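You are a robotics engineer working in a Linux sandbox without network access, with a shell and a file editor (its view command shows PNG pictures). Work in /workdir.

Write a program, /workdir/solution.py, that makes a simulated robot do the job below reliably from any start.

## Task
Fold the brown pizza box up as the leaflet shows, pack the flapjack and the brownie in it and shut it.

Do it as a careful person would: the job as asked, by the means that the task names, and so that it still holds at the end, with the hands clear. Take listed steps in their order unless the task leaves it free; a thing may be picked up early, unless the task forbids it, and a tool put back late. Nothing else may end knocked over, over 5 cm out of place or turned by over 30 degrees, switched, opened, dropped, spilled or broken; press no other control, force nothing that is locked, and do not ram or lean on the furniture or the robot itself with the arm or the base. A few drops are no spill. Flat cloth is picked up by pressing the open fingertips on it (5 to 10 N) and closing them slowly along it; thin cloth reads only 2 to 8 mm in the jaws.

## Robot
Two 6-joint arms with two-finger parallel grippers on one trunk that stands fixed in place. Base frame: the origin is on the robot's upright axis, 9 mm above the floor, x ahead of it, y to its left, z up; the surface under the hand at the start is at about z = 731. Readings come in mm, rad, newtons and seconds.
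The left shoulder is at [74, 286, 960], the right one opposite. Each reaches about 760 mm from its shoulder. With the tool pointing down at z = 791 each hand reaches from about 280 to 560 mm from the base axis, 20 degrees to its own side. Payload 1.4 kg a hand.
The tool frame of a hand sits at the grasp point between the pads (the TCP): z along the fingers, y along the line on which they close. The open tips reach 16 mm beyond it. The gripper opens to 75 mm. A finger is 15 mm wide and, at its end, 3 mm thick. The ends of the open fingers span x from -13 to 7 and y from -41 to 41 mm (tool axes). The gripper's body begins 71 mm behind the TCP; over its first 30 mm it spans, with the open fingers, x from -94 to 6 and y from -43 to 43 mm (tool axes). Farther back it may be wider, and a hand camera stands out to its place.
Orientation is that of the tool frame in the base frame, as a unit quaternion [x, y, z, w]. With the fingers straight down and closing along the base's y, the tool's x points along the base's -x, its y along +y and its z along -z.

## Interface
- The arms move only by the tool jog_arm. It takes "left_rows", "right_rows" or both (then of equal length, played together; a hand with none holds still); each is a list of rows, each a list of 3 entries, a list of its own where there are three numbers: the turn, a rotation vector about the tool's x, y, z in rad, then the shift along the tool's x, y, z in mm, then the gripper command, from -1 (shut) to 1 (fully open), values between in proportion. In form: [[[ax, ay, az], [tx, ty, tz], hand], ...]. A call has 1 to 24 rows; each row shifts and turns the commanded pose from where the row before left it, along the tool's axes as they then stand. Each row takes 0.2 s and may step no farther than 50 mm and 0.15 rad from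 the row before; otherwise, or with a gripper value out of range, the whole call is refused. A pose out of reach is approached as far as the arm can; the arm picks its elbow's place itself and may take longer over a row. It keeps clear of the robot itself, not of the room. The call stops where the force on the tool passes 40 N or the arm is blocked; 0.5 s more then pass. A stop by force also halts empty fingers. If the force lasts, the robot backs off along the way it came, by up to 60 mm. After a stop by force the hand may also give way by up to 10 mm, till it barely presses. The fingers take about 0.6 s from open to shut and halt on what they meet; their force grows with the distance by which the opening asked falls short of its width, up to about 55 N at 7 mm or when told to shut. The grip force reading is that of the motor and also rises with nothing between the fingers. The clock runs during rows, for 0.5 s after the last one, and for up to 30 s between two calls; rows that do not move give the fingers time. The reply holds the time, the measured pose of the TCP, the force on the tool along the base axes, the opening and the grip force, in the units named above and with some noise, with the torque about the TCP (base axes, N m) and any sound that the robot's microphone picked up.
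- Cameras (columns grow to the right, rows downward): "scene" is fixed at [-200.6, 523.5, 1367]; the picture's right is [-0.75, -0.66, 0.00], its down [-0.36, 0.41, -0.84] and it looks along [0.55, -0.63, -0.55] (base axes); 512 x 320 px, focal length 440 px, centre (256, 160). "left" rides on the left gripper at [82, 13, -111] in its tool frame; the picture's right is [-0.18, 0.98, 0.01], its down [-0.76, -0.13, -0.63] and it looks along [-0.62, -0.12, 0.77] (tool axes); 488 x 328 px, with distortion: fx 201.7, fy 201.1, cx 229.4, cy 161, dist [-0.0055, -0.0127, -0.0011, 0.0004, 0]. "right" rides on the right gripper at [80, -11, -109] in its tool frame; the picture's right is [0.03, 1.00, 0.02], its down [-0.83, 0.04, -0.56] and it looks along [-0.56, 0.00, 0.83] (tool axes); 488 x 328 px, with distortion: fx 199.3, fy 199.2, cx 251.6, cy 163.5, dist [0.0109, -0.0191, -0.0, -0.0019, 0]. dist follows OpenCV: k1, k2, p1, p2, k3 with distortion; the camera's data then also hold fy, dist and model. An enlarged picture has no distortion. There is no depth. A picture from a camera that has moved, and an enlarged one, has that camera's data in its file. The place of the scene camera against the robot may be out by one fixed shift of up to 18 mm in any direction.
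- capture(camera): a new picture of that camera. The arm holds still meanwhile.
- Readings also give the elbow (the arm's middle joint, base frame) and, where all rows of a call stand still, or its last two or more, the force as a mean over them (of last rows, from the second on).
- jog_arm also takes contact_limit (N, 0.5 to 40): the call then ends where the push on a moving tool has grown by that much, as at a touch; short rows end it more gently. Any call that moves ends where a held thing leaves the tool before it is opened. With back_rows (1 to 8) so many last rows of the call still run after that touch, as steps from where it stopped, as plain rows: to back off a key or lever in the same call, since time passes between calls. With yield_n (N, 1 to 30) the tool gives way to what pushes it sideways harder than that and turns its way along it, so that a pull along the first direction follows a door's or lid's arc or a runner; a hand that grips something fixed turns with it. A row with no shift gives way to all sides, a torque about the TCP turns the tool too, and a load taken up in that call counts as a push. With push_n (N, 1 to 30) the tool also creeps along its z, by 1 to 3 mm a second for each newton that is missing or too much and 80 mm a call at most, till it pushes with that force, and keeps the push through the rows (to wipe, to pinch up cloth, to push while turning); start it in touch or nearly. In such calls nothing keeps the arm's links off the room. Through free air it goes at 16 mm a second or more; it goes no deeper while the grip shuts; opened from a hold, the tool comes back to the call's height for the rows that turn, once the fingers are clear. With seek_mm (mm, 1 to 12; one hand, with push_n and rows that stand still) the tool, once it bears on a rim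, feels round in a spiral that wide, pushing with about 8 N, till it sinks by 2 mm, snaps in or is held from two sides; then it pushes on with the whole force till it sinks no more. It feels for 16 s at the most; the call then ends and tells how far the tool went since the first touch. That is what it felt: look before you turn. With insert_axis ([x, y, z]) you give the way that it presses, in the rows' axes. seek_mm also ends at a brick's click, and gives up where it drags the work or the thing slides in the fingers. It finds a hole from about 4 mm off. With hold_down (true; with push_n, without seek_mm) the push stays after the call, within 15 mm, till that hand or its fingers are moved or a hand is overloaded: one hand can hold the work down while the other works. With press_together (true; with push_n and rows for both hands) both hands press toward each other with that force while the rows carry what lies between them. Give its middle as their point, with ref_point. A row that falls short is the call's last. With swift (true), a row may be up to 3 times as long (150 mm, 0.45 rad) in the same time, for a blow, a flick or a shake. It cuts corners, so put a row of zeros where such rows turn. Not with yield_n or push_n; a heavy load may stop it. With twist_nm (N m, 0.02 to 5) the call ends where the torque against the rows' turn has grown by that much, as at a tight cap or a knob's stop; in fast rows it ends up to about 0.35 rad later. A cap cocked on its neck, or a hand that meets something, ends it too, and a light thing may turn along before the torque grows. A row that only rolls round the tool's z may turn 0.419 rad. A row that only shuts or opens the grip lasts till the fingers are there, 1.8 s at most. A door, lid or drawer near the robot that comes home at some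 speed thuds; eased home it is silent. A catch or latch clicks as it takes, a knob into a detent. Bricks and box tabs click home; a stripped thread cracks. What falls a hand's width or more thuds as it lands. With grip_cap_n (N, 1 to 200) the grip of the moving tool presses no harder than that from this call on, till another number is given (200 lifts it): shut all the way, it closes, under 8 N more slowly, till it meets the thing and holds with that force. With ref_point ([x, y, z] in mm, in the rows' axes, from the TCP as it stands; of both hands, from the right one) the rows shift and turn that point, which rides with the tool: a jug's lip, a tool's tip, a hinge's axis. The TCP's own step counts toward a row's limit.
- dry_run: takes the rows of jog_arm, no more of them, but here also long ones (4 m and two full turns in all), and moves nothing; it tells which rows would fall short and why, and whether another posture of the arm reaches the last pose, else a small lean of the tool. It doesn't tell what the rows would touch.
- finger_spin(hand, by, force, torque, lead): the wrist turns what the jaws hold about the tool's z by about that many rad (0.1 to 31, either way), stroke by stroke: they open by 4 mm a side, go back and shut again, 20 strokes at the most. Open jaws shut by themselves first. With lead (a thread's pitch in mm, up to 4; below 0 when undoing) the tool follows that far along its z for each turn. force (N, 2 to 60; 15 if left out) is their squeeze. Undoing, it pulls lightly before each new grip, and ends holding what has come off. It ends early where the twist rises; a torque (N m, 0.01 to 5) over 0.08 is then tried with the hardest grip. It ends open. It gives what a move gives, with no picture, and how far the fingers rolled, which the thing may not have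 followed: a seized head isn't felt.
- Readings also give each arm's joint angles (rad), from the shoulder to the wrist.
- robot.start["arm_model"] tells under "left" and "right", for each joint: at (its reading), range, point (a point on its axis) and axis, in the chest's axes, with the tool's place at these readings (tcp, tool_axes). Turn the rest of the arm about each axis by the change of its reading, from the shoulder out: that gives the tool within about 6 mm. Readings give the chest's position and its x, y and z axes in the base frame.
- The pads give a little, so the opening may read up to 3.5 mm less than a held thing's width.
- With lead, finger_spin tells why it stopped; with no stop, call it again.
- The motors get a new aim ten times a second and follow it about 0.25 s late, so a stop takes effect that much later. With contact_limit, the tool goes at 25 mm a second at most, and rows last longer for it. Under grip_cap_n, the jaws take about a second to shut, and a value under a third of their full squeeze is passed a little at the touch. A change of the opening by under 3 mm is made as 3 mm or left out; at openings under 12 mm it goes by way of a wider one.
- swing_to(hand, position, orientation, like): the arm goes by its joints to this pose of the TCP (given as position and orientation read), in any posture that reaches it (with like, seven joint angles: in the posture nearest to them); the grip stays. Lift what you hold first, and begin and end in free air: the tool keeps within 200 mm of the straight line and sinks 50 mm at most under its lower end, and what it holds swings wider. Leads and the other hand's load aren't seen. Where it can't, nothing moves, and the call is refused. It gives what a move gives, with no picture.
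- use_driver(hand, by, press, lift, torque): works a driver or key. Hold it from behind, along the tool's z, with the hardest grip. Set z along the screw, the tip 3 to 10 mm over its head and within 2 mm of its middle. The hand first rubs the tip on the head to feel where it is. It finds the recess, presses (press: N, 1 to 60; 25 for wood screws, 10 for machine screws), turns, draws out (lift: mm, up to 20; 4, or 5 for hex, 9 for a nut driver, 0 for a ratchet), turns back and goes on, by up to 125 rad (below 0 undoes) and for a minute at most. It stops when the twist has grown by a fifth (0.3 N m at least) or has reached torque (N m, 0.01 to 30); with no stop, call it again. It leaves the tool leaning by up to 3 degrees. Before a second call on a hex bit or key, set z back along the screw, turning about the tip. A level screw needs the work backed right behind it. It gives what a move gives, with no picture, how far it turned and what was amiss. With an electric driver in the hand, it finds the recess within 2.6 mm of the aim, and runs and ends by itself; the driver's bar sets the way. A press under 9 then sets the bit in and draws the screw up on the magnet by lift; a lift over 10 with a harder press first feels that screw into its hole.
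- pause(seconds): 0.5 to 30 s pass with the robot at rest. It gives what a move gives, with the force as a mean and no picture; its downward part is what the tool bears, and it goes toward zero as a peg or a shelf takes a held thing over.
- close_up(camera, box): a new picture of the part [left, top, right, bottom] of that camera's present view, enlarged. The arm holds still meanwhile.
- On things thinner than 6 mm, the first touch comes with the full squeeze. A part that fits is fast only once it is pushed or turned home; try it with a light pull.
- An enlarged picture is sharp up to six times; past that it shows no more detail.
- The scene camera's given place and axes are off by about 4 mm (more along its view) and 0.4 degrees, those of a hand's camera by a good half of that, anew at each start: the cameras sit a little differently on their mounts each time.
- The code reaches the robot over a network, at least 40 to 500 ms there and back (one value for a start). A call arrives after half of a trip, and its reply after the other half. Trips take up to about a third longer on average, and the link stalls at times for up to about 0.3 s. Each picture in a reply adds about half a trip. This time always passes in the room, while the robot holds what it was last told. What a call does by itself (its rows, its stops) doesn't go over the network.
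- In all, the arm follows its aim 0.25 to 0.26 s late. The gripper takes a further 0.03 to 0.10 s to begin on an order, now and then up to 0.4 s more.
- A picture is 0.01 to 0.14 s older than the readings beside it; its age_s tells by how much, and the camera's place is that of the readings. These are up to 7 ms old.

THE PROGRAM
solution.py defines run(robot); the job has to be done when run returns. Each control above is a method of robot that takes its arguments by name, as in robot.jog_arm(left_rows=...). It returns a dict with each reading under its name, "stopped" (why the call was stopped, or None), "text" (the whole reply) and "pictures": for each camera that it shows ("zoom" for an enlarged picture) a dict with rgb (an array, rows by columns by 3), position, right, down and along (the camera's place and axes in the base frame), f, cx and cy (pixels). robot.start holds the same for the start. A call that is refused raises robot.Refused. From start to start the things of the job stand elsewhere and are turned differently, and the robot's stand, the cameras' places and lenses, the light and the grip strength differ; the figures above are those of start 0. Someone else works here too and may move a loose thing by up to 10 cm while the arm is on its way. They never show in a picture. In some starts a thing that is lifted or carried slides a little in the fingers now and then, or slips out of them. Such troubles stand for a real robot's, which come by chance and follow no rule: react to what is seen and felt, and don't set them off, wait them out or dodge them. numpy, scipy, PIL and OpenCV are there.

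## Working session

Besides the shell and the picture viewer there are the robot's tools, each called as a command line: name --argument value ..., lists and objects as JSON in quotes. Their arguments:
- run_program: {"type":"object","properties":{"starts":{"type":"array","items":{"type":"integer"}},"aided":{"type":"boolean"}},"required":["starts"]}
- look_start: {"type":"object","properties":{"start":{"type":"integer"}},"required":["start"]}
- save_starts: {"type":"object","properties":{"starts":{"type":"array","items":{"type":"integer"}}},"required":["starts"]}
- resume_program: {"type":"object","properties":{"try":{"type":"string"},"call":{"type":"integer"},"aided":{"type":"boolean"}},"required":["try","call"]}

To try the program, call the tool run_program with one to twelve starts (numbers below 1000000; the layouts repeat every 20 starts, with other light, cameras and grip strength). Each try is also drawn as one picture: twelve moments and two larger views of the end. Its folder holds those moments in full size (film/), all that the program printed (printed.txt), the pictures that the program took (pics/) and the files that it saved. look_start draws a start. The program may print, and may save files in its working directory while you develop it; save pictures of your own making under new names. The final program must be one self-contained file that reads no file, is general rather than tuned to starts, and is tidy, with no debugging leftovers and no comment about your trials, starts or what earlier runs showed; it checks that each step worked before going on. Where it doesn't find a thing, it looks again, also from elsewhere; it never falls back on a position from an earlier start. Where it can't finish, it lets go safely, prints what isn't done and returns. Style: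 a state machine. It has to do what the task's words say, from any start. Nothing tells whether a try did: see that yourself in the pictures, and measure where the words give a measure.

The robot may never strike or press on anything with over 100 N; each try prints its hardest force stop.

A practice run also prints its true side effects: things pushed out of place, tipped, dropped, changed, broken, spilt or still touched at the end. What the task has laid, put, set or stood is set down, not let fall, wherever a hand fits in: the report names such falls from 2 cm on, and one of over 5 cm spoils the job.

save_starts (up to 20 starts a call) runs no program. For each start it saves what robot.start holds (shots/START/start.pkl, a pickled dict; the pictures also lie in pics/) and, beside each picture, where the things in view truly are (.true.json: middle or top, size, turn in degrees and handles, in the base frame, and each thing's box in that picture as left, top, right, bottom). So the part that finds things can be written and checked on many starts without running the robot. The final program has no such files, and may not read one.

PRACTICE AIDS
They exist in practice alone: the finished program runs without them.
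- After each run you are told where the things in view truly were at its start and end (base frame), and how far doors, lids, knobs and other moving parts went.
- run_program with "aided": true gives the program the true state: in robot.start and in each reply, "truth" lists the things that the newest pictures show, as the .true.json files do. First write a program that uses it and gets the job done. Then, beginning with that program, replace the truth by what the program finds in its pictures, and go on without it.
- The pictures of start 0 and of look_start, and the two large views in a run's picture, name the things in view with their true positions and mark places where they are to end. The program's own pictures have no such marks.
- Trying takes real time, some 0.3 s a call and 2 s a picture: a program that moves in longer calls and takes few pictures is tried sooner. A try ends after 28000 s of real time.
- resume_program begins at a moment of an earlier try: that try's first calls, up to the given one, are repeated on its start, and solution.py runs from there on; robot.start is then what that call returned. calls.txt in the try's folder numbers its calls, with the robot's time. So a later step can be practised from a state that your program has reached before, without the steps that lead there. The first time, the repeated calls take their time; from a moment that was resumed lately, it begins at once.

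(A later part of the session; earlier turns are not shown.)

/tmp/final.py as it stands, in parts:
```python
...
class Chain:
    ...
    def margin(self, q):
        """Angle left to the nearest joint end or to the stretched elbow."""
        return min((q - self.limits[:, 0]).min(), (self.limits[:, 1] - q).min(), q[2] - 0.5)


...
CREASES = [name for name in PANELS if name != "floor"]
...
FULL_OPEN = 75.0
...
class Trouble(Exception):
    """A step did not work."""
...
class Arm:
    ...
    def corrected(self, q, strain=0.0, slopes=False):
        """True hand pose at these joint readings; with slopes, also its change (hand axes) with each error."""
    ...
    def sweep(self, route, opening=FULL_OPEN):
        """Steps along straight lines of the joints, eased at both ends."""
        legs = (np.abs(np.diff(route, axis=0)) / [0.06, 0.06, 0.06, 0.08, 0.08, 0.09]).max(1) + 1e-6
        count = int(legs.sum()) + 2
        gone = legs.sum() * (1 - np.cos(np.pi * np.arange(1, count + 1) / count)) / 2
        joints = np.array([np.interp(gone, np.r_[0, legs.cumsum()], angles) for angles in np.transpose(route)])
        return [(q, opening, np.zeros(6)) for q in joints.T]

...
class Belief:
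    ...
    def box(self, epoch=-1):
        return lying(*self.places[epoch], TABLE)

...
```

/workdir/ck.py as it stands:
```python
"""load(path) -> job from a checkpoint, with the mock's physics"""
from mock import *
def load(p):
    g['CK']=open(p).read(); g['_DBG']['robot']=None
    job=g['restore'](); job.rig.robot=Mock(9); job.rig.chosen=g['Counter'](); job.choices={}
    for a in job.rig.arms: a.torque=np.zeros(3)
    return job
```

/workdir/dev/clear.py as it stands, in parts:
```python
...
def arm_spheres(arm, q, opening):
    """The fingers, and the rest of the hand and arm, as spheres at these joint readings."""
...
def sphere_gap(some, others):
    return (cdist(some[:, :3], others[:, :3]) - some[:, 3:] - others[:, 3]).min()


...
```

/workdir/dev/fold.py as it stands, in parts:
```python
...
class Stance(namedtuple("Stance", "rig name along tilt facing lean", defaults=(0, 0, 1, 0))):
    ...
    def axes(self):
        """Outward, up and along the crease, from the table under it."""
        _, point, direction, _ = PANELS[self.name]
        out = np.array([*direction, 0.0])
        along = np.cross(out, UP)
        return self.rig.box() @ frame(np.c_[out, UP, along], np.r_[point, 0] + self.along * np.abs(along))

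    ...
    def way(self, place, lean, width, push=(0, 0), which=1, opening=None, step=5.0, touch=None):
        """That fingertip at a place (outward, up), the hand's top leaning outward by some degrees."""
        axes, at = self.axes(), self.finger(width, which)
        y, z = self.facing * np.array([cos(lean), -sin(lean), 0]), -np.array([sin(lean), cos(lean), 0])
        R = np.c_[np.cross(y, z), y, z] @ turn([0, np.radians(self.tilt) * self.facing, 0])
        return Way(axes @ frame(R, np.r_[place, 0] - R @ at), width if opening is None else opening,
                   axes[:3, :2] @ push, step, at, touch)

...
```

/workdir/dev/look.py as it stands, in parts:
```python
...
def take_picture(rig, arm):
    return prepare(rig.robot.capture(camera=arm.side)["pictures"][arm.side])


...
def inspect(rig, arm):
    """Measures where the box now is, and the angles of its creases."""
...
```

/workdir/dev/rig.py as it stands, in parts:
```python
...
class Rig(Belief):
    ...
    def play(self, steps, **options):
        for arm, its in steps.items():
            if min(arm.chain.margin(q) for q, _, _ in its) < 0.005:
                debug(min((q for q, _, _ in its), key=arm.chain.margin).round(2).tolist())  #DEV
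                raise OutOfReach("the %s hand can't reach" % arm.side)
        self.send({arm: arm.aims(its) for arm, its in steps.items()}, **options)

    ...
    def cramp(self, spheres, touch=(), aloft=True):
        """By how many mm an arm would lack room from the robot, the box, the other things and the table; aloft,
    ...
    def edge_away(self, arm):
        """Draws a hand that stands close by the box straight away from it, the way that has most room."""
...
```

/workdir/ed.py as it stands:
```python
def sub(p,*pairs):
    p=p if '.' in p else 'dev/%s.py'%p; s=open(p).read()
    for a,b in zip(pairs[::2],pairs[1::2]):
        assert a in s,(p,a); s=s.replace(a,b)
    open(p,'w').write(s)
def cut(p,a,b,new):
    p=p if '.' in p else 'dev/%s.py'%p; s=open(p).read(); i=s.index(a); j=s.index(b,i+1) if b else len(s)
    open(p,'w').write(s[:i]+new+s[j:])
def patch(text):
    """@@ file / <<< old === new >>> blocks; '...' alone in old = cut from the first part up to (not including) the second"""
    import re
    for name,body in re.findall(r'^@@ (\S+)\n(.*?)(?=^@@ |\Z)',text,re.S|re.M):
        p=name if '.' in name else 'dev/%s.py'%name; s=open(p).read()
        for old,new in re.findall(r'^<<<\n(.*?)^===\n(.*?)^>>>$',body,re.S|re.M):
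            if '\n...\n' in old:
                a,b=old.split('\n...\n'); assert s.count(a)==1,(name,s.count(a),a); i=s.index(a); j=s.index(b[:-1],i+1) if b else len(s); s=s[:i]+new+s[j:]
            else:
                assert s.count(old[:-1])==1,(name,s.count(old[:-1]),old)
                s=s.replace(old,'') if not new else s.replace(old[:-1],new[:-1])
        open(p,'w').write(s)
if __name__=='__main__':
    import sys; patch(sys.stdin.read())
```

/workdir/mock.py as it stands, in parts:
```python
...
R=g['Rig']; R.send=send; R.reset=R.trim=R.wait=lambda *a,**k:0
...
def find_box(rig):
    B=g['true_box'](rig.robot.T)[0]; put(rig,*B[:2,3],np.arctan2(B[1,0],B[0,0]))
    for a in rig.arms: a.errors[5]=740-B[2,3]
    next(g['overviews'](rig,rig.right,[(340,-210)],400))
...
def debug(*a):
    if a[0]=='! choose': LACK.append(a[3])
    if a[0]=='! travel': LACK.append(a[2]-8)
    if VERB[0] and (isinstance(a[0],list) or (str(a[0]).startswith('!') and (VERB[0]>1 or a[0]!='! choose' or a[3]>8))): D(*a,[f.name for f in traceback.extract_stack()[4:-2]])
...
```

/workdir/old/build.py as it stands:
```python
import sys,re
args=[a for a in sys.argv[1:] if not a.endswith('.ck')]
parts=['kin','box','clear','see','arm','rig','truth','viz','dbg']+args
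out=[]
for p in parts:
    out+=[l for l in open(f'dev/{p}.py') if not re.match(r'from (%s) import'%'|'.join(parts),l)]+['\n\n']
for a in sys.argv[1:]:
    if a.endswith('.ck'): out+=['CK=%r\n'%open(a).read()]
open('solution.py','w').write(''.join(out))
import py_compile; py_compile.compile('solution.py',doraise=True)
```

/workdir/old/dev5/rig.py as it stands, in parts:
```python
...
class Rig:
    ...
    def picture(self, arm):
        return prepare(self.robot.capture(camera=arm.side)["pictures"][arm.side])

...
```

```bash
cd /workdir; grep -n "^def \|^class " dev/fold.py; sed -n '/^def lid_end/,$p' dev/fold.py
```

```text
12:def sprung_back(angle):
17:def on_panel(radius, angle):
22:class Stance(namedtuple("Stance", "rig name along tilt facing lean", defaults=(0, 0, 1, 0))):
59:def stances(rig, name, alongs=(0,), leans=(0,), tilts=TILTS):
64:def pressing_pose(rig, place, heading, tilt, facing, height=CARD):
73:def pressing_options(arm, places):
79:def press_down(rig, arm, way):
84:def take_stand(rig, arm, plan, options, places, force, angles=None):
99:def drag_box(rig, to):
122:def pull_off_cloth(rig, along):
146:def pinch_side(rig, name, to):
167:def carry_box(rig, to):
179:def straighten(rig, name):
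189:def pry_up(rig, name, to_angle):
246:def bend_over(rig, name, alongs, holds, to_angle, dwell):
279:def ear_way(rig, name, angle, heading, tilt, lift=0.0):
292:def tuck_ear(rig, name, arm, to_angle):
314:def front_shape(rig):
318:def rolling(stance, shape, force=0.0):
328:def heeled(stance, lean=0, opening=LOOSE, force=0):
335:def stand_before_front(rig, locking=False):
349:def raise_front(rig):
368:def unroll_front(rig):
383:def roll_and_lock(rig):
421:def lid_end(rig):
426:def lift_lid(rig):
451:def raise_back(rig):
477:def shut_lid(rig):
def lid_end(rig):
    """Where the flap's crease is, from the back wall's foot."""
    return polar(WALL, rig.angles["back"]) + polar(LID_V - FLAP_V, rig.angles["back"] + rig.angles["lid"])


def lift_lid(rig):
    """Takes the flat lid by its flap and swings it up, so that its end stays off the table."""
    arm, begin, flap = rig.right, max(rig.angles["back"] + rig.angles["lid"], 0), rig.angles["flap"]

    def on_flap(stance, slope, radius=18, gap=0):
        frames = panel_frames({"back": slope / 6, "lid": 5 * slope / 6, "flap": flap})
        place = apply(inverse(stance.axes()) @ rig.box() @ frames["flap"], (0, FLAP_V - radius, -gap))
        return stance.way(place[:2], 90 - slope - flap, CARD + 2 * gap, opening=SHUT + 2 * gap, step=8)

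    def plan(stance):
        return [on_flap(stance, begin, 95, 14), on_flap(stance, begin, gap=14),
                on_flap(stance, 62), on_flap(stance, 20, 60, 14)]

    stance = take_stand(rig, arm, plan, stances(rig, "back", (0, 25, -25)), [(0, 12)], 10)
    rig.expect({"lid": 20, "back": 0})
    rig.go(arm, on_flap(stance, begin, 55, 14), grip_cap_n=200)
    rig.trim(arm, 2)
    rig.go(arm, on_flap(stance, begin, gap=14), on_flap(stance, begin), rest=3)
    rig.go(arm, *[on_flap(stance, slope) for slope in np.linspace(begin, 62, 7)])
    debug("lid", watch(rig))  #DEV
    rig.go(arm, *[on_flap(stance, slope) for slope in (48, 34, 20)], on_flap(stance, 20, gap=14), rest=2)
    rig.go(arm, on_flap(stance, 20, 60, 14))
    rig.lift_off(rig.left)


def raise_back(rig):
    """Reaches under the lid with shut fingers, wedges them under its crease and pushes the back wall upright."""
    arm, begin = rig.right, rig.angles["back"]

    def plan(stance):
        return [stance.leading((255, 85)), stance.leading((235, 14)), stance.leading((50, 5)),
                stance.leading(on_panel(40, 92), (-8, 0))]

    options = stances(rig, "back", leans=(54, 50))
    stance = take_stand(rig, arm, plan, options, [(0, 12), (0, 40)], 22, {"back": 90, "lid": 3})
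    rig.expect({"back": 33, "lid": 22})
    under = [(WALL, 0) + polar(*place) for place in ((147, 5), (145, 25), (135, 45), (110, 62), (25, 62))]
    rig.go(arm, stance.leading((250, 14), step=15), *[stance.leading(at, step=14) for at in under], grip_cap_n=200)
    if begin < 8:
        rig.trim(arm, 1.5)
        rig.go(arm, stance.way((56, 0), stance.lean, SHUT, (0, -3)),
               stance.way((51, 0), stance.lean, SHUT, (-6, -2), step=4))
    angles = [angle for angle in (10, 22, 36, 50, 64, 78, 92) if angle > min(begin, 60)]
    rig.follow(arm, [stance.leading(polar(50, a) + (0, 3) if a < 30 else on_panel(44, a)) for a in angles],
               map(stance.swing_axes, angles), (2, 1, -2), (11, 6, 2), (4, 6, 0))
    rig.wait(10)
    rig.go(arm, stance.leading(polar(44, 60), step=8), stance.leading((70, 35), step=12),
           stance.leading((215, 80), step=20))
    rig.lift_off(rig.left)


def shut_lid(rig):
    """The right hand pushes the back wall upright with one finger and lays the lid over with the other. The left
    one backs the box meanwhile, then pushes the flap in behind the front wall, and the lid is pressed home.
    Gives whether it was felt to go all the way down."""
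    left, right = rig.arms
    behind = max(lid_end(rig)[0] + 45, 110)

    def backing(stance):
        return [stance.leading((16, 85)), stance.leading((16, 32), step=12), stance.way((20, 56), 12, SHUT)]

    def closing(stance):
        return [stance.way((behind, 85), 50, 30), stance.way((behind, 30), stance.lean, 30, step=14),
                stance.way((2, 36), stance.lean, FULL_OPEN), stance.way((2, 36), 10, FULL_OPEN, (-6, -10))]

    def laid_over(lean, push):
        way = back.way((1, 37), lean, FULL_OPEN, push)
        return Way(way.pose, FULL_OPEN, way.push[:3], 5, back.finger(FULL_OPEN, -1))

    with rig.supposing({"back": 90, "lid": 90}):
        front, back = rig.choose_both(left, backing, stances(rig, "front", leans=(38,)),
                                      closing, stances(rig, "back", (0, -20), (66, 58), (0, 10, -10, 15)))
    approach(rig, left, backing(front)[0])
    rig.travel(right, right.joints_for(closing(back)[0].pose), 30)
    rig.expect({"back": 42, "lid": 50, "flap": rig.angles["flap"]})
    rig.go(left, backing(front)[1], grip_cap_n=200)
    rig.trim(left, 2)
    rig.go(left, front.leading((1, 32), (-1, 0)))
    rig.go(right, closing(back)[1], back.way((110, 30), back.lean, 30, step=12),
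           *[back.way((out, 30), back.lean, FULL_OPEN, step=8) for out in (110, 45)], grip_cap_n=200)
    rig.go(right, *[back.way(on_panel(37, angle), back.lean, FULL_OPEN, polar(angle / 18, angle + 90), step=3)
                    for angle in (55, 70, 82, 92)])
    tell(rig, 'upright', right)  #DEV
    rig.go(right, *[back.way((1, 37), lean, FULL_OPEN, (-6, 0), step=4) for lean in (48, 34, 20)], rest=3)
    rig.go(right, back.way((1, 37), 20, FULL_OPEN, (-1, 0)))
    tell(rig, 'eased', right)  #DEV
    rig.go(left, front.leading((18, 36)))
    front = front._replace(lean=12)
    for higher in (0, 4, 8):
        rig.go(left, front.leading((22, 56)))
        rig.trim(left, 1.5)
        if higher:
            rig.go(right, back.way((1, 37), 20 + higher, FULL_OPEN, (-1, 0)))
        snap(rig, (0, 40, 50), 200)  #DEV
        if rig.follow(left, [front.leading((out, 56)) for out in (8, 0, -6, -11)], [front.swing_axes(90)] * 4,
                      (0, -1, -2), (8, 1, 2), (1, 0, 0), 2.5) > 2:
            break
    tell(rig, 'pushed', left)  #DEV
    snap(rig, (0, 40, 50), 200)  #DEV
    for lean, force in ((16, 2), (13, 5)):
        rig.go(right, laid_over(lean, (-3, -force)))
    tell(rig, 'pressed', right)  #DEV
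    rig.go(left, front.leading((-8, 56)), front.leading((42, 58)))
    for force in (5, 8, 10):
        rig.go(right, laid_over(8, (-1, -force)))
    tell(rig, 'home', right)  #DEV
    short = (apply(right.pose(), TIP) - apply(laid_over(8, (0, 0)).pose, TIP))[2]
    debug('short', round(short, 1))  #DEV
    if short < 3:
        rig.expect({"back": 88, "lid": 93, "flap": 85})
    rig.go(right, back.way((1, 37), 8, FULL_OPEN), back.way((12, 45), 8, FULL_OPEN))
    rig.lift_off(right, 110)
    rig.lift_off(left, 110)
    rig.wait(5)
    return short < 3
```

```bash
cd /workdir && export OMP_NUM_THREADS=1 && cat > /tmp/h.py <<'E'
import sys,pickle,time
sys.path.insert(0,'/workdir')
from ck import *
np.set_printoptions(precision=2,suppress=True,linewidth=200)
job=load('runs/074_start109/pack_1411.ck'); rig=job.rig; arm=rig.right
print(arm.chain.__dict__.keys()); print(getattr(arm.chain,'ranges',None), getattr(arm.chain,'low',None),getattr(arm.chain,'high',None))
for r in [(0.1,1.6,1.3),(0.25,1.45,1.25),(0.25,1.3,1.25),(0.2,1.25,1.3),(0.2,1.2,1.3),(0.1,1.35,1.3),(0.1,1.3,1.3),(0.15,1.3,1.2),(0.05,1.35,1.3)]:
    q=np.r_[0.1,r,1.57,0]; s=g['arm_spheres'](arm,q,75)
    print(r,arm.corrected(q)[:3,3],arm.corrected(q)[:3,2],(s[:,2]-s[:,3]).min()-740,arm.chain.margin(q), g['trunk_lack'](s))
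t=time.time()
for i in range(100): rig.cramp(g['arm_spheres'](arm,q,75)); g['sphere_gap'](s,s)
print((time.time()-t)/100)
E
python3 /tmp/h.py
```

```text
dict_keys(['points', 'axes', 'tool', 'limits', 'wrist'])
None None None
(0.1, 1.6, 1.3) [ 348.01 -273.87 1006.47] [ 0.16  0.02 -0.99] 249.22253087174283 0.23588999999999993 -206.29834929383424
(0.25, 1.45, 1.25) [ 398.94 -269.02  999.43] [ 0.21  0.02 -0.98] 241.88706295577674 0.28589 -228.7636786199097
(0.25, 1.3, 1.25) [ 427.67 -266.21 1040.14] [ 0.35  0.03 -0.94] 281.90355617670616 0.28589 -228.7636786199098
(0.2, 1.25, 1.3) [ 418.75 -267.02 1069.51] [ 0.4   0.04 -0.92] 311.12629087151663 0.23588999999999993 -229.72016369542655
(0.2, 1.2, 1.3) [ 425.63 -266.34 1084.14] [ 0.44  0.04 -0.9 ] 325.64975197664035 0.23588999999999993 -229.72016369542655
(0.1, 1.35, 1.3) [ 392.7  -269.5  1073.59] [ 0.4   0.04 -0.92] 315.19947368452995 0.23588999999999993 -231.9568296387837
(0.1, 1.3, 1.3) [ 399.57 -268.82 1088.22] [ 0.44  0.04 -0.9 ] 329.7287802446674 0.23588999999999993 -231.95682963878403
(0.15, 1.3, 1.2) [ 429.08 -266.02 1078.41] [ 0.48  0.05 -0.87] 319.847894119305 0.33589 -230.78585301665348
(0.05, 1.35, 1.3) [ 386.43 -270.08 1089.27] [ 0.44  0.04 -0.9 ] 330.7744511514343 0.23588999999999993 -233.1777020744829
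0.0011828184127807618
```

```bash
cd /workdir && export OMP_NUM_THREADS=1 && python3 ed.py <<'E'
@@ rig
<<<
RAISED = np.array([0.25, 1.45, 1.25])       # shoulder
===
RAISED = np.array([0.17, 1.3, 1.25])        # shoulder
>>>
<<<
    def travel(self, arm, q, opening=FULL_OPEN, first=False):
...
    def park(self, arm):
===
    def free_route(self, arm, goal, opening):
        """The lowest route of the joints that keeps well clear of everything, or else the one with most room.
        Gives it with the room that it lacks."""
        other = self.other(arm)
        others = arm_spheres(other, other.q, other.width)
        ends = np.array([arm_spheres(arm, q, opening) for q in (arm.wanted, goal)])

        def raised(q, by):
            return np.r_[q[0], q[1:4] + by * (RAISED - q[1:4]), q[4:]]

        def lacks(q):
            spheres = arm_spheres(arm, q, opening)
            margin = min(0.12 * np.linalg.norm(ends - spheres, axis=2).max(1).min(), 14)
            return (max(self.cramp(spheres), ARMS_APART - sphere_gap(spheres, others)),
                    self.cramp(spheres + [0, 0, 0, margin]))

        best, least = None, np.inf
        for by in (0, 0.15, 0.35, 0.55, 0.75, 1):
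            route = [arm.wanted] + [raised(arm.wanted, by), raised(goal, by)] * (by > 0) + [goal]
            passed = [np.linspace(a, b, 3 + int((np.abs(b - a) / FINE_STEP).max()))[1:-1] for a, b in pairwise(route)]
            lack, near = np.max([lacks(q) for q in np.vstack(passed)], 0)
            if lack + 0.25 * near + 2 * by < least:
                best, least = (route, lack), lack + 0.25 * near + 2 * by
            if lack + 0.25 * near < 1:
                break
        return best

    def travel(self, arm, q, opening=FULL_OPEN, first=False):
        """Takes a hand through free air to these joint angles, over the box and round the other arm,
        which is parked if this one goes first and finds it in the way."""
        self.edge_away(arm)
        route, lack = self.free_route(arm, q, opening)
        if first and lack > 3:
            self.park(self.other(arm))
            route, lack = self.free_route(arm, q, opening)
        if lack > 10: debug("! travel", arm.side, round(lack), max([round(self.cramp(arm_spheres(arm, a + t * (b - a), opening))), i, round(t, 2), np.argmax(self.why).item()] for i, (a, b) in enumerate(pairwise(route)) for t in np.arange(0.02, 1, 0.04).tolist()))  #DEV
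        if lack > 24:
            raise Trouble("the %s hand has no free way" % arm.side)
        self.play({arm: arm.sweep(route, opening)}, rest=2)

>>>
<<<
ARMS_APART, AIMS_APART = 24.0, 15.0
===
FINE_STEP = np.array([0.022, 0.022, 0.022, 0.05, 0.05, 0.1])    # rad of each joint that move the hand by 1 cm
ARMS_APART, AIMS_APART = 24.0, 15.0
>>>
<<<
from contextlib import contextmanager, suppress
===
from contextlib import contextmanager, suppress
from itertools import pairwise
>>>
@@ belief
<<<
        self.angles, self.worked, self.locked = dict.fromkeys(CREASES, 0.0), [], {}
===
        self.angles, self.worked, self.locked, self.matches = dict.fromkeys(CREASES, 0.0), [], {}, [0.0]
>>>
<<<
    def take_in(self, arm, picture):
        """Learns from a picture. If it shows the box, gives the camera's pose in the box's axes."""
===
    def take_in(self, arm, picture, wary=False):
        """Learns from a picture that shows the box, if wary only from one that fits about as well as the last ones.
        Then gives the camera's pose in the box's axes."""
>>>
<<<
        if len(fit.match) < 16 or fit.match.mean() < 0.38 or fit.weakest < 0.28:
            return None
===
        least = max(0.38, 0.72 * wary * np.median(self.matches[-6:]))
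        if len(fit.match) < 16 or fit.match.mean() < least or fit.weakest < 0.28:
            return None
        self.matches.append(fit.match.mean())
>>>
@@ look
<<<
def close_views(rig, arm):
===
def close_views(rig, arm, wary):
>>>
<<<
        camera = rig.take_in(arm, picture)
        if camera
===
        camera = rig.take_in(arm, picture, wary)
        if camera
>>>
<<<
    views = list(islice(close_views(rig, arm), 2))
    if len(views) < 2:
        find_box(rig)
        views = list(islice(close_views(rig, arm), 2))
===
    views = list(islice(close_views(rig, arm, True), 2))
    if len(views) < 2:
        find_box(rig)
        views = list(islice(close_views(rig, arm, False), 2))
>>>
@@ dbg
<<<
    if R: R.start=start
===
    if R: R.start=start
    if not hasattr(state.rig,'matches'): state.rig.matches=[0.0]
>>>
E
python3 --version; grep -n "import" dev/*.py | grep -v "#DEV" | grep -v "dbg\|truth\|viz"; cat /tmp/mp.py; cat mock.py | head -80
```

```text
Python 3.13.15
dev/box.py:2:from scipy.spatial import ConvexHull
dev/clear.py:2:from scipy.spatial.distance import cdist
dev/clear.py:3:from collections import namedtuple
dev/job.py:3:from collections import Counter
dev/job.py:4:from functools import partial
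dev/kin.py:1:import re
dev/kin.py:2:import numpy as np
dev/kin.py:3:import cv2
dev/kin.py:4:from scipy.spatial.transform import Rotation
dev/look.py:2:from itertools import islice
dev/rig.py:3:from collections import Counter
dev/rig.py:4:from contextlib import contextmanager, suppress
dev/rig.py:5:from itertools import pairwise
dev/see.py:2:from scipy import ndimage
dev/see.py:3:from scipy.linalg import block_diag
dev/see.py:4:from collections import namedtuple
dev/see.py:5:from itertools import product
import sys; sys.path.insert(0,'/workdir')
from feas import *
VERB[0]=1
for i in map(int,sys.argv[1:]):
    m=Mock(i); j=g['Job'](m); r=j.rig; find_box(r); r.things=find_things(r); j.nearest=g['apply'](r.box(),[(-134.5,v,0) for v in(-88,88)])[:,0].min()
    r.angles.update({**ALL,'back':38,'lid':20})
    y=-80
    while r.gaps_at(np.array([375,y,.09]))['board']<8: y-=10
    put(r,375,y,.09)
    for a in r.arms: a.q=g['PARKED'].copy(); a.let_be()
    g["MOST_MOVES"]=int(os.environ.get("MV",4)); j.state=8; LACK[:]=[]
    try: j.run(); print(i,y,'ok',np.round(LACK))
    except g['Stop']: print(i,y,'stopped',[b[:2,3].round() for b in r.bars])
"""Ideal-physics mock: mock.py [starts] ; imported by feasibility scripts"""
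import sys,pickle,json,runpy,traceback,os,numpy as np
os.system('python3 build.py -o /tmp/mock_sol_%d.py'%os.getpid())
G=runpy.run_path('/tmp/mock_sol_%d.py'%os.getpid()); g=G['main'].__globals__; os.remove('/tmp/mock_sol_%d.py'%os.getpid())
class Mock:
    class Refused(Exception): pass
    def __init__(s,i):
        s.i=i; s.start=pickle.load(open(f'shots/{i}/start.pkl','rb')); t={}
        for c in ('scene','right','left'): t.update({x['name']:x for x in json.load(open(f'shots/{i}/pics/000_{c}.true.json'))['things']})
        s.T=g['truth_of']({'truth':list(t.values())})
N=[0]; WORST=[]; VERB=[True]
def send(self,rows,rest=1,**o):
    N[0]+=max(map(len,rows.values()))+rest+3
    for a,r in rows.items(): a.aim=r[-1][0]
    S=[g['arm_spheres'](a,a.wanted,a.opening) for a in self.arms]; d=(g['sphere_gap'](*S),min(40-g['trunk_lack'](g['arm_spheres'](a,a.aim,a.opening))/1.5 for a in self.arms))
    d+=(min(a.chain.margin(a.aim) for a in self.arms),); WORST.append(d)
    if VERB[0] and (d[0]<10 or d[1]<29 or d[2]<.03): print('close: hands %.0f trunk %.0f margin %.2f'%d,[f.name for f in traceback.extract_stack()[3:-2]])
    for a in self.arms: a.q=a.wanted.copy(); a.width=a.opening if a.opening else 51
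    if self.left.push[2]<-25: self.heard='click, click'
R=g['Rig']; R.send=send; R.reset=R.trim=R.wait=lambda *a,**k:0
def take_in(rig,*a): return True
g['line_marks']=g['shape_report']=lambda *a:0; g['find_shape']=lambda v,a,w,l:a
R.take_in=take_in; g['take_picture']=g['record']=g['fingertip_picture']=g['bar_error']=lambda *a,**k:0
g['find_lens']=lambda arm,p:arm.lens[:3,3].copy()
def put(rig,x,y,yaw):
    rig.places=[np.array([x,y,yaw],float)]
def find_box(rig):
    B=g['true_box'](rig.robot.T)[0]; put(rig,*B[:2,3],np.arctan2(B[1,0],B[0,0]))
    for a in rig.arms: a.errors[5]=740-B[2,3]
    next(g['overviews'](rig,rig.right,[(340,-210)],400))
LEAF={0:(592,-484,-96),1:(725,-442,-96),2:(625,-446,-88),3:(623,-535,-108),4:(664,-407,-93),6:(610,-528,-88),7:(583,-541,-87),9:(683,-459,-87),10:(643,-479,-104),12:(677,-414,-81),19:(622,-452,-96)}
SHIRT={0:(589,-100),1:(632,-57),2:(597,-61),3:(596,-137),4:(604,-8),6:(613,-111),7:(589,-150),9:(621,-59),10:(599,-87),12:(599,-9),16:(621,-125),18:(598,-107),19:(605,-80)}
def find_things(rig):
    next(g['overviews'](rig,rig.right,[(560,-260),(500,-260)],400)); next(g['overviews'](rig,rig.left,[(370,160)],400))
    T=rig.robot.T; b=T.get('tray bake board') or dict(centre=np.mean([T[n]['centre'] for n in('flapjack','brownie')],0).tolist(),size=[180,200],yaw=-90)
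    B,ly,fr=g['Block'],g['lying'],g['frame']; i=rig.robot.i
    th={'board':B(ly(*b['centre'][:2],np.radians(b['yaw']),740),np.r_[np.divide(b['size'][:2],2),30])}
    if i in SHIRT: th['cloth']=B(ly(*SHIRT[i],0,740),np.array([72,72,45]))
    if i in LEAF:
        x,y,a=LEAF[i]; half=np.array([60,210,153])
        th['leaflet']=B(ly(x,y,np.radians(a+90),740)@fr(origin=(-96,210,0))@fr(g['turn']([0,np.pi/6,0]))@fr(origin=half*[1,-1,1]),half)
    return th
def find_bars(rig,n):
    if not hasattr(rig,'bars'): rig.bars=[g['lying'](*b['centre'][:2],np.radians(b['yaw']),770) for b in (rig.robot.T[n] for n in('flapjack','brownie'))]
    assert len(list(g['overviews'](rig,rig.left,[rig.things['board'].pose[:2,3],rig.box()[:2,3]+(0,20)],300)))==2
    for b in rig.bars:
        n=[next(g['viewpoints'](rig,rig.left,b[:3,3],200,sl),None) is not None for sl in ((17,0),(-15,0),(0,))]
        if not all(n): print('near views',n,b[:2,3])
    return sorted(rig.bars,key=lambda b:np.linalg.norm(b[:2,3]-rig.box()[:2,3]))
PU=g['pry_up']
def pry_up(rig,name,a):
    p=rig.places[-1].copy(); PU(rig,name,a); rig.places[-1]=p; rig.angles[name]=18
g['pry_up']=pry_up
PB=g['pack_bar']
def pack_bar(rig,slot,bar): PB(rig,slot,bar); bar[:]=rig.box()@g['lying'](slot,-2,np.pi/2,23)
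g.update(find_box=find_box,find_things=find_things,find_bars=find_bars,pack_bar=pack_bar,fit_bar=lambda p,c,b,s:(b,1),find_board=lambda rig:rig.things['board'])
ONCE=[110]; g.update(bars_show=lambda rig:False,cloth_on_blank=lambda rig:ONCE.pop() if ONCE else None)
D=g['debug']; LACK=[]
def debug(*a):
    if a[0]=='! choose': LACK.append(a[3])
    if a[0]=='! travel': LACK.append(a[2]-8)
    if VERB[0] and (isinstance(a[0],list) or (str(a[0]).startswith('!') and (VERB[0]>1 or a[0]!='! choose' or a[3]>8))): D(*a,[f.name for f in traceback.extract_stack()[4:-2]])
g['debug']=debug; g['OPT']['troubles']=0
if __name__=='__main__':
    VERB[0]=1+('-v' in sys.argv)
    for i in filter(str.isdigit,sys.argv[1:]):
        N[0]=0
        try: g['main'](Mock(int(i))); print(i,'ok',N[0]*.2,'s')
        except g['Stop']: print(i,'stopped')
```

```bash
cd /workdir && export OMP_NUM_THREADS=1 && python3 ed.py <<'E'
@@ look
<<<
    if rig.take_in(arm, take_picture(rig, arm)) is None:
        inspect(rig, arm)
===
    if rig.take_in(arm, take_picture(rig, arm), wary=True) is None:
        inspect(rig, arm)
>>>
E
(time python3 /tmp/mp.py 0 1 2 3 4 5 6 7 8 9 > /tmp/a.txt 2>&1) 2>&1 | grep real & python3 /tmp/mp.py 10 11 12 13 14 15 16 17 18 19 > /tmp/b.txt 2>&1; wait; cat /tmp/a.txt /tmp/b.txt | grep -v "^The box" | cut -c1-190
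```

```text
real	0m3.815s
Traceback (most recent call last):
  File "/tmp/mp.py", line 12, in <module>
    try: j.run(); print(i,y,'ok',np.round(LACK))
         ~~~~~^^
  File "/tmp/mock_sol_21034.py", line 2196, in run
  File "/tmp/mock_sol_21034.py", line 2368, in shut
  File "/tmp/mock_sol_21034.py", line 2252, in work
  File "/tmp/mock_sol_21034.py", line 1965, in shut_lid
  File "/tmp/mock_sol_21034.py", line 1324, in approach
TypeError: take_in() got an unexpected keyword argument 'wary'
Traceback (most recent call last):
  File "/tmp/mp.py", line 12, in <module>
    try: j.run(); print(i,y,'ok',np.round(LACK))
         ~~~~~^^
  File "/tmp/mock_sol_21035.py", line 2196, in run
  File "/tmp/mock_sol_21035.py", line 2368, in shut
  File "/tmp/mock_sol_21035.py", line 2252, in work
  File "/tmp/mock_sol_21035.py", line 1965, in shut_lid
  File "/tmp/mock_sol_21035.py", line 1324, in approach
TypeError: take_in() got an unexpected keyword argument 'wary'
```

```bash
cd /workdir && export OMP_NUM_THREADS=1 && sed -i 's/^def take_in(rig,\*a): return True/def take_in(rig,*a,**k): return True/' mock.py
(time python3 /tmp/mp.py 0 1 2 3 4 5 6 7 8 9 > /tmp/a.txt 2>&1) 2>&1 | grep real & python3 /tmp/mp.py 10 11 12 13 14 15 16 17 18 19 > /tmp/b.txt 2>&1; wait; cat /tmp/a.txt /tmp/b.txt | grep -v "^The box" | cut -c1-190
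```

```text
real	0m44.348s
0 -80 ok [0. 1. 1.]
1 -80 ok [0. 1. 1.]
2 -80 ok [1. 2. 1.]
3 -100 ok [1. 0. 2.]
4 -80 ok [0. 1. 1.]
5 -80 ok [1. 0. 1.]
[0] ! place shut_lid [375. -80.   5.] [ 370. -120.    8.] 1.8 4 []
6 -80 ok [0. 1. 0. 2.]
[0] ! place shut_lid [375. -80.   5.] [ 370. -120.    8.] 1.8 4 []
7 -80 ok [1. 0. 0. 2.]
8 -80 ok [1. 0. 1.]
9 -80 ok [1. 0. 1.]
10 -80 ok [1. 1. 3.]
11 -80 ok [1. 0. 1.]
[0] ! place pack_bar [375. -80.   5.] [340. -60.   0.] 9.9 31 []
[0] ! place pack_bar [340. -61.   0.] None 6.9 31 []
[0] ! choose  [(0, 0, 0)] 9.9 ['pack_bar', 'pack_bar', 'choose']
close: hands 412 trunk 26 margin 0.22 ['work', 'pack_bar', 'pack_bar', 'go']
close: hands 418 trunk 25 margin 0.22 ['work', 'pack_bar', 'pack_bar', 'go']
12 -80 ok [ 0. 10.  0.  0.]
13 -80 ok [0. 1. 1.]
14 -80 ok [0. 1. 1.]
15 -80 ok [1. 0. 1.]
16 -100 ok [1. 0. 2.]
17 -80 ok [1. 0. 1.]
18 -90 ok [0. 2. 4.]
19 -80 ok [0. 1. 1.]
```

```bash
cd /workdir && export OMP_NUM_THREADS=1 && cat > /tmp/tr2.py <<'E'
import sys,pickle,time
sys.path.insert(0,'/workdir')
from ck import *
np.set_printoptions(precision=2,suppress=True,linewidth=200)
import glob
R=g['Rig']; FR=R.free_route; out=[]
def fr(self,arm,q,o):
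    t=time.time(); route,lack=FR(self,arm,q,o)
    qs=np.vstack([np.linspace(a,b,40) for a,b in zip(route,route[1:])])
    gap=99
    for x in qs[::2]:
        s=g['arm_spheres'](arm,x,o); loc=np.c_[g['apply'](g['inverse'](self.box()),s[:,:3]),s[:,3]]
        gap=min(gap,min(v.min() for v in g['panel_gaps'](loc,g['panel_frames'](self.angles)).values()))
    out.append('%s%d/%d/%d/%.1f'%(arm.side[0],len(route),lack,gap,time.time()-t)); return route,lack
R.free_route=fr
for p in sorted(glob.glob('runs/074_start10[0-9]/pack_*.ck'))[::3]:
    job=load(p); out[:]=[]; job.rig.worked=[]
    g['inspect'](job.rig,job.rig.right); g['inspect'](job.rig,job.rig.left)
    job.rig.worked=['back','lid']; g['inspect'](job.rig,job.rig.right); job.rig.worked=['back','lid']; g['inspect'](job.rig,job.rig.left)
    print(p[9:],round(job.rig.angles['back']),round(job.rig.angles['lid']),*out)
E
python3 /tmp/tr2.py & (time python3 mock.py 9 7) 2>&1 | cut -c1-200; wait
```

```text
start100/pack_1495.ck 44 19 l2/0/55/0.2 r4/0/50/0.7 r2/0/55/0.1 r4/0/36/0.6 l2/0/52/0.1 l2/0/49/0.1 l2/0/66/0.1 r4/0/36/0.5 r2/0/32/0.1 r4/0/34/0.5 l2/0/48/0.2 l4/0/34/0.2
start101/pack_1210.ck 39 25 l2/0/59/0.2 r4/0/30/0.5 r2/0/25/0.1 r4/0/22/0.5 l2/0/51/0.1 l2/0/49/0.1 l2/0/71/0.1 r4/0/37/0.5 r2/0/32/0.1 r4/0/33/0.5 l2/0/58/0.2 l2/0/24/0.1
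start102/pack_1577.ck 44 18 l2/0/56/0.2 r4/0/38/0.7 r4/2/11/0.7 r4/2/11/0.9 l2/0/54/0.1 l2/0/52/0.1 l2/0/69/0.1 r4/0/30/0.5 r2/0/31/0.1 r4/0/25/0.5 l2/0/53/0.2 l2/0/17/0.1
start103/pack_1695.ck 32 19 l2/0/55/0.2 r4/0/25/0.4 r2/0/53/0.0 r4/0/26/0.4 l2/0/56/0.1 l2/0/52/0.1 l2/0/67/0.1 r4/0/22/0.3 r2/0/31/0.1 r4/0/33/0.3 l2/0/69/0.2 l2/0/30/0.1
start103/pack_1878.ck 32 19 l2/0/59/0.1 r4/0/31/0.3 r2/0/54/0.1 r4/0/26/0.3 l2/0/56/0.1 l2/0/52/0.1 l2/0/67/0.1 r4/0/22/0.3 r2/0/31/0.1 r4/0/33/0.3 l2/0/74/0.2 l2/0/31/0.1
start103/pack_2042.ck 32 19 l2/0/62/0.1 r4/0/31/0.3 r2/0/54/0.1 r4/0/27/0.4 l2/0/56/0.1 l2/0/53/0.1 l2/0/67/0.1 r4/0/22/0.3 r2/0/31/0.1 r4/0/33/0.3 l2/0/71/0.2 l2/0/30/0.1
start104/pack_1534.ck 42 22 l2/0/55/0.1 r4/0/42/0.6 r2/0/27/0.0 r4/0/25/0.6 l2/0/62/0.1 l2/0/47/0.1 l2/0/50/0.1 r4/0/29/0.4 r4/0/23/0.2 r4/0/23/0.5 l2/0/47/0.1 l2/0/17/0.1
start104/pack_1714.ck 42 22 l2/0/55/0.1 r4/0/43/0.6 r2/0/27/0.0 r4/0/25/0.7 l2/0/62/0.1 l2/0/47/0.1 l2/0/50/0.1 r4/0/29/0.4 r4/0/23/0.2 r4/0/23/0.5 l2/0/47/0.1 l2/0/17/0.1
start106/pack_1497.ck 42 18 l2/0/70/0.1 r4/0/34/0.5 r2/0/28/0.0 r4/0/26/0.4 l2/0/54/0.1 l2/0/52/0.1 l2/0/74/0.1 r4/0/22/0.3 r2/0/40/0.1 r4/0/42/0.4 l2/0/71/0.1 l2/0/28/0.1
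start108/pack_1365.ck 51 7 l2/0/54/0.1 r4/0/23/0.5 r2/0/22/0.1 r4/0/38/0.4 l2/0/49/0.1 l2/0/48/0.1 l2/0/70/0.1 r4/0/21/0.3 r2/0/41/0.1 r4/0/23/0.3 l2/0/69/0.1 l2/0/25/0.1
start109/pack_1291.ck 53 4 l2/0/57/0.1 r4/0/27/0.5 r2/0/26/0.0 r4/0/24/0.5 l2/0/58/0.1 l2/0/55/0.1 l2/0/72/0.1 r4/0/41/0.4 r2/0/42/0.1 r4/0/37/0.4 l2/0/66/0.1 l2/0/25/0.1
start109/pack_1494.ck 57 -5 l2/0/76/0.1 r4/0/39/0.5 r2/0/20/0.0 r4/0/20/0.5 l2/0/58/0.1 l2/0/56/0.1 l2/0/69/0.1 r4/0/15/0.3 r2/0/14/0.1 r4/0/28/0.3 l2/0/68/0.2 l4/0/45/0.3
close: hands 69 trunk 29 margin 0.18 ['sides', '<genexpr>', 'stands', 'work', 'bend_over', 'go']
[0] ! place tuck_ear [ 367. -165.   -7.] [ 380. -160.    4.] 0.6 2 ['work']
[0] ! place roll_and_lock [ 380. -160.    4.] [370. -80.   4.] 0.9 2 ['work']
The box is folded, packed and shut.
9 ok 1516.2 s
[0] ! place pry_up [ 315. -180.  -26.] [ 360. -180.   -8.] 0.6 5 ['<genexpr>', 'stands', 'pry', 'work']
close: hands 355 trunk 27 margin 0.22 ['sides', '<genexpr>', 'stands', 'pry', 'work', 'pry_up', 'pry_up', 'go']
[0] ! place bend_over [ 359. -180.   -8.] [ 360. -220.   -4.] 2.5 4 ['<genexpr>', 'stands', 'work']
close: hands 64 trunk 28 margin 0.24 ['sides', '<genexpr>', 'stands', 'work', 'bend_over', 'go']
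[0] ! place tuck_ear [ 360. -220.   -4.] [ 390. -180.  -12.] 1.4 9 ['work']
[0] ! place tuck_ear [ 390. -180.  -12.] [ 360. -180.   -8.] 1.6 5 ['work']
[0] ! place raise_front [ 360. -181.   -8.] [ 360. -220.   -4.] 0.1 3 ['work']
[0] ! place roll_and_lock [ 360. -220.   -4.] [ 340. -100.   -4.] 1.4 8 ['work']
[0] ! place pry_up [ 340. -101.   -4.] [380. -80.   0.] 0.0 3 ['<genexpr>', 'stands', 'pry', 'work']
[0] ! place shut_lid [380. -81.  -0.] [ 380. -120.    4.] 1.8 6 ['work']
The box is folded, packed and shut.
7 ok 1741.2 s

real	2m5.435s
user	2m4.879s
sys	0m0.232s
```

```bash
cd /workdir && cp -r dev old/dev18 && python3 build.py troubles=14 wall=6500 && python3 build.py final -o /tmp/final.py && python3 unused.py; awk 'length>120' /tmp/final.py; wc /tmp/final.py solution.py
```

```text
  2310  14395 113166 /tmp/final.py
  2532  15440 126411 solution.py
  4842  29835 239577 total
```

run_program --starts '[112,113,114,115,116,117,118,119,127,125,129,122]'

```text
start 112: the program ran to its end; ended at 2645 s after 1834 calls; force stops 1, the hardest at 42 N; side effects: none; picture: runs/075_start112/film.png
truly, at the start (base frame, mm): brown pizza box middle [305.0, -173.0, 737.0], turned -164.0 degrees; flapjack middle [314.0, 242.0, 756.0], turned 129.0 degrees; brown pizza box inside top [305.0, -174.0, 738.0], turned -164.0 degrees; brownie middle [237.0, 198.0, 756.0], turned 112.0 degrees; brown pizza box front wall middle [272.0, -62.0, 737.0], turned to -0.0 degrees (shut 90.0, open 0.0); brown pizza box wall top middle [265.0, -35.0, 737.0], turned to -0.0 degrees (shut 90.0, open 0.0); brown pizza box left front ear middle [378.0, -29.0, 737.0], turned to -0.0 degrees (shut 90.0, open 0.0); brown pizza box inner wall middle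 [257.0, -10.0, 737.0], turned to 0.0 degrees (shut 90.0, open 0.0); brown pizza box left side middle [411.0, -142.0, 737.0], turned to 0.0 degrees (shut 90.0, open 0.0); brown pizza box right front ear middle [166.0, -91.0, 737.0], turned to -0.0 degrees (shut 90.0, open 0.0); brown pizza box right side middle [199.0, -204.0, 737.0], turned to 0.0 degrees (shut 90.0, open 0.0); tray bake board middle [274.0, 238.0, 741.0], turned -54.0 degrees; brown pizza box back wall middle [337.0, -284.0, 737.0], turned to -0.0 degrees (shut 90.0, open 0.0); brown pizza box left back ear middle [443.0, -253.0, 737.0], turned to 0.0 degrees (shut 90.0, open 0.0); brown pizza box right back ear middle [231.0, -314.0, 737.0], turned to 0.0 degrees (shut 90.0, open 0.0); yellow t-shirt middle [599.0, -9.0, 767.0], its own corners (two of the hem, then the upper outer ends) [[521.0, -20.0, 737.0], [592.0, -6.0, 737.0], [656.0, -103.0, 737.0], [538.0, 63.0, 737.0]], the middle of its top edge [684.0, -25.0, 740.0], 21% lying open
truly, at the end (base frame, mm): brown pizza box middle [358.0, -75.0, 737.0], turned -173.0 degrees; brown pizza box inside top [358.0, -77.0, 738.0], turned -173.0 degrees; tray bake board middle [274.0, 238.0, 741.0], turned -54.0 degrees; brown pizza box right back ear middle [310.0, -170.0, 761.0], turned to 89.6 degrees (shut 90.0, open 0.0); brown pizza box back wall middle [369.0, -166.0, 761.0], turned to 90.0 degrees (shut 90.0, open 0.0); brown pizza box lid middle [359.0, -80.0, 782.0], turned to 92.2 degrees (shut 90.0, open 0.0); brown pizza box right lid wing middle [279.0, -87.0, 763.0], turned to 97.3 degrees (shut 90.0, open 0.0); brown pizza box right side middle [272.0, -85.0, 761.0], turned to 89.4 degrees (shut 90.0, open 0.0); box leaflet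 middle [677.0, -414.0, 868.0], turned -81.0 degrees; brown pizza box left side middle [444.0, -64.0, 761.0], turned to 89.4 degrees (shut 90.0, open 0.0); brown pizza box wall top middle [348.0, 13.0, 785.0], turned to 85.3 degrees (shut 90.0, open 0.0); brown pizza box front wall middle [347.0, 16.0, 761.0], turned to 89.4 degrees (shut 90.0, open 0.0); brown pizza box inner wall middle [348.0, 9.0, 762.0], turned to 93.8 degrees (shut 90.0, open 0.0)
truly, parts that move: brown pizza box front wall turns from 90 (shut) to 0 (open) degrees: -0 at the start, -0.1 to 93.1 on the way, 89.4 at the end; brown pizza box wall top turns from 90 (shut) to 0 (open) degrees: -0 at the start, -0 to 88.7 on the way, 85.3 at the end; brown pizza box left front ear turns from 90 (shut) to 0 (open) degrees: -0 at the start, -2.5 to 145 on the way, 89.6 at the end; brown pizza box inner wall turns from 90 (shut) to 0 (open) degrees: 0 at the start, -0.1 to 107.4 on the way, 93.8 at the end; brown pizza box left side turns from 90 (shut) to 0 (open) degrees: 0 at the start, 0 to 135.7 on the way, 89.4 at the end; brown pizza box right front ear turns from 90 (shut) to 0 (open) degrees: -0 at the start, -19.5 to 145.5 on the way, 89.6 at the end; brown pizza box right side turns from 90 (shut) to 0 (open) degrees: 0 at the start, 0 to 143 on the way, 89.4 at the end; brown pizza box back wall turns from 90 (shut) to 0 (open) degrees: -0 at the start, -0.2 to 90.5 on the way, 90 at the end
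While trying to find the box and the board: the board with the bars is not to be seen
While trying to find the box and the board: the board with the bars is not to be seen
While trying to find the box and the board: the board with the bars is not to be seen
While trying to find the box and the board: the board with the bars is not to be seen
While trying to find the box and the board: the board with the bars is not to be seen
While trying to fold up the front wall: a move was cut short: stopped in row 12 (right hand): the force on the tool passed its limit at 42 N (the readings are from after the stop); the commanded pose is now the measured one
The box is folded, packed and shut.

start 113: the program ran to its end; ended at 2521 s after 1516 calls; force stops 0; side effects: none; picture: runs/075_start113/film.png
truly, at the start (base frame, mm): brown pizza box middle [447.0, -147.0, 751.0], turned 178.0 degrees; flapjack middle [472.0, 216.0, 770.0], turned -104.0 degrees; brown pizza box inside top [447.0, -149.0, 753.0], turned 178.0 degrees; brownie middle [554.0, 197.0, 770.0], turned 69.0 degrees; brown pizza box right side middle [336.0, -144.0, 751.0], turned to 0.0 degrees (shut 90.0, open 0.0); brown pizza box right front ear middle [339.0, -26.0, 751.0], turned to -0.0 degrees (shut 90.0, open 0.0); brown pizza box front wall middle [450.0, -31.0, 751.0], turned to -0.0 degrees (shut 90.0, open 0.0); brown pizza box right back ear middle [333.0, -259.0, 751.0], turned to 0.0 degrees (shut 90.0, open 0.0); brown pizza box wall top middle [451.0, -4.0, 751.0], turned to -0.0 degrees (shut 90.0, open 0.0); brown pizza box inner wall middle [451.0, 23.0, 751.0], turned to 0.0 degrees (shut 90.0, open 0.0); brown pizza box back wall middle [443.0, -263.0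, 751.0], turned to -0.0 degrees (shut 90.0, open 0.0); brown pizza box left side middle [557.0, -150.0, 751.0], turned to 0.0 degrees (shut 90.0, open 0.0); brown pizza box left front ear middle [560.0, -33.0, 751.0], turned to -0.0 degrees (shut 90.0, open 0.0); brown pizza box right lid wing middle [340.0, -374.0, 751.0], turned to 0.0 degrees (shut 90.0, open 0.0); brown pizza box left back ear middle [554.0, -265.0, 751.0], turned to 0.0 degrees (shut 90.0, open 0.0); brown pizza box lid middle [440.0, -373.0, 751.0], turned to 0.0 degrees (shut 90.0, open 0.0)
truly, at the end (base frame, mm): brown pizza box middle [378.0, -61.0, 751.0], turned -175.0 degrees; brown pizza box inside top [378.0, -63.0, 753.0], turned -175.0 degrees; brown pizza box right back ear middle [327.0, -155.0, 776.0], turned to 89.5 degrees (shut 90.0, open 0.0); brown pizza box back wall middle [387.0, -153.0, 776.0], turned to 87.5 degrees (shut 90.0, open 0.0); tray bake board middle [508.0, 191.0, 755.0], turned -111.0 degrees; brown pizza box lid middle [379.0, -68.0, 796.0], turned to 94.7 degrees (shut 90.0, open 0.0); brown pizza box right lid wing middle [298.0, -73.0, 777.0], turned to 93.6 degrees (shut 90.0, open 0.0); brown pizza box right side middle [292.0, -69.0, 776.0], turned to 89.6 degrees (shut 90.0, open 0.0); brown pizza box wall top middle [370.0, 27.0, 800.0], turned to 85.8 degrees (shut 90.0, open 0.0); brown pizza box front wall middle [369.0, 30.0, 776.0], turned to 89.4 degrees (shut 90.0, open 0.0); brown pizza box left side middle [464.0, -53.0, 776.0], turned to 89.6 degrees (shut 90.0, open 0.0); brown pizza box inner wall middle [370.0, 23.0, 776.0], turned to 93.3 degrees (shut 90.0, open 0.0); brown pizza box lid flap middle [370.0, 19.0, 773.0], turned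 to 85.1 degrees (shut 90.0, open 0.0)
truly, parts that move: brown pizza box right side turns from 90 (shut) to 0 (open) degrees: 0 at the start, 0 to 139.8 on the way, 89.6 at the end; brown pizza box right front ear turns from 90 (shut) to 0 (open) degrees: -0 at the start, -11.1 to 144.8 on the way, 89.6 at the end; brown pizza box front wall turns from 90 (shut) to 0 (open) degrees: -0 at the start, -0.1 to 91.1 on the way, 89.4 at the end; brown pizza box right back ear turns from 90 (shut) to 0 (open) degrees: 0 at the start, -11.1 to 144.7 on the way, 89.5 at the end; brown pizza box wall top turns from 90 (shut) to 0 (open) degrees: -0 at the start, -0 to 86.9 on the way, 85.8 at the end; brown pizza box inner wall turns from 90 (shut) to 0 (open) degrees: 0 at the start, -0.1 to 125.3 on the way, 93.3 at the end; brown pizza box back wall turns from 90 (shut) to 0 (open) degrees: -0 at the start, -4.7 to 90.5 on the way, 87.5 at the end; brown pizza box left side turns from 90 (shut) to 0 (open) degrees: 0 at the start, 0 to 135.5 on the way, 89.6 at the end
The box is folded, packed and shut.

start 114: the program ran to its end; ended at 2598 s after 1647 calls; force stops 1, the hardest at 40 N; side effects: none; picture: runs/075_start114/film.png
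truly, at the start (base frame, mm): brown pizza box middle [366.0, -238.0, 748.0], turned 168.0 degrees; flapjack middle [440.0, 160.0, 768.0], turned 121.0 degrees; brown pizza box inside top [366.0, -240.0, 750.0], turned 168.0 degrees; brownie middle [362.0, 132.0, 768.0], turned 105.0 degrees; brown pizza box back wall middle [342.0, -351.0, 748.0], turned to -0.0 degrees (shut 90.0, open 0.0); brown pizza box right side middle [258.0, -215.0, 748.0], turned to 0.0 degrees (shut 90.0, open 0.0); brown pizza box right back ear middle [234.0, -327.0, 748.0], turned to 0.0 degrees (shut 90.0, open 0.0); brown pizza box left side middle [474.0, -262.0, 748.0], turned to 0.0 degrees (shut 90.0, open 0.0); brown pizza box left back ear middle [450.0, -375.0, 748.0], turned to 0.0 degrees (shut 90.0, open 0.0); brown pizza box front wall middle [391.0, -125.0, 748.0], turned to -0.0 degrees (shut 90.0, open 0.0); brown pizza box lid middle [318.0, -459.0, 748.0], turned to 0.0 degrees (shut 90.0, open 0.0); brown pizza box right front ear middle [284.0, -100.0, 748.0], turned to -0.0 degrees (shut 90.0, open 0.0); brown pizza box wall top middle [397.0, -98.0, 748.0], turned to 0.0 degrees (shut 90.0, open 0.0); brown pizza box right lid wing middle [219.0, -441.0, 748.0], turned to 0.0 degrees (shut 90.0, open 0.0); brown pizza box left front ear middle [500.0, -147.0, 748.0], turned to -0.0 degrees (shut 90.0, open 0.0); brown pizza box inner wall middle [403.0, -72.0, 748.0], turned to 0.0 degrees (shut 90.0, open 0.0)
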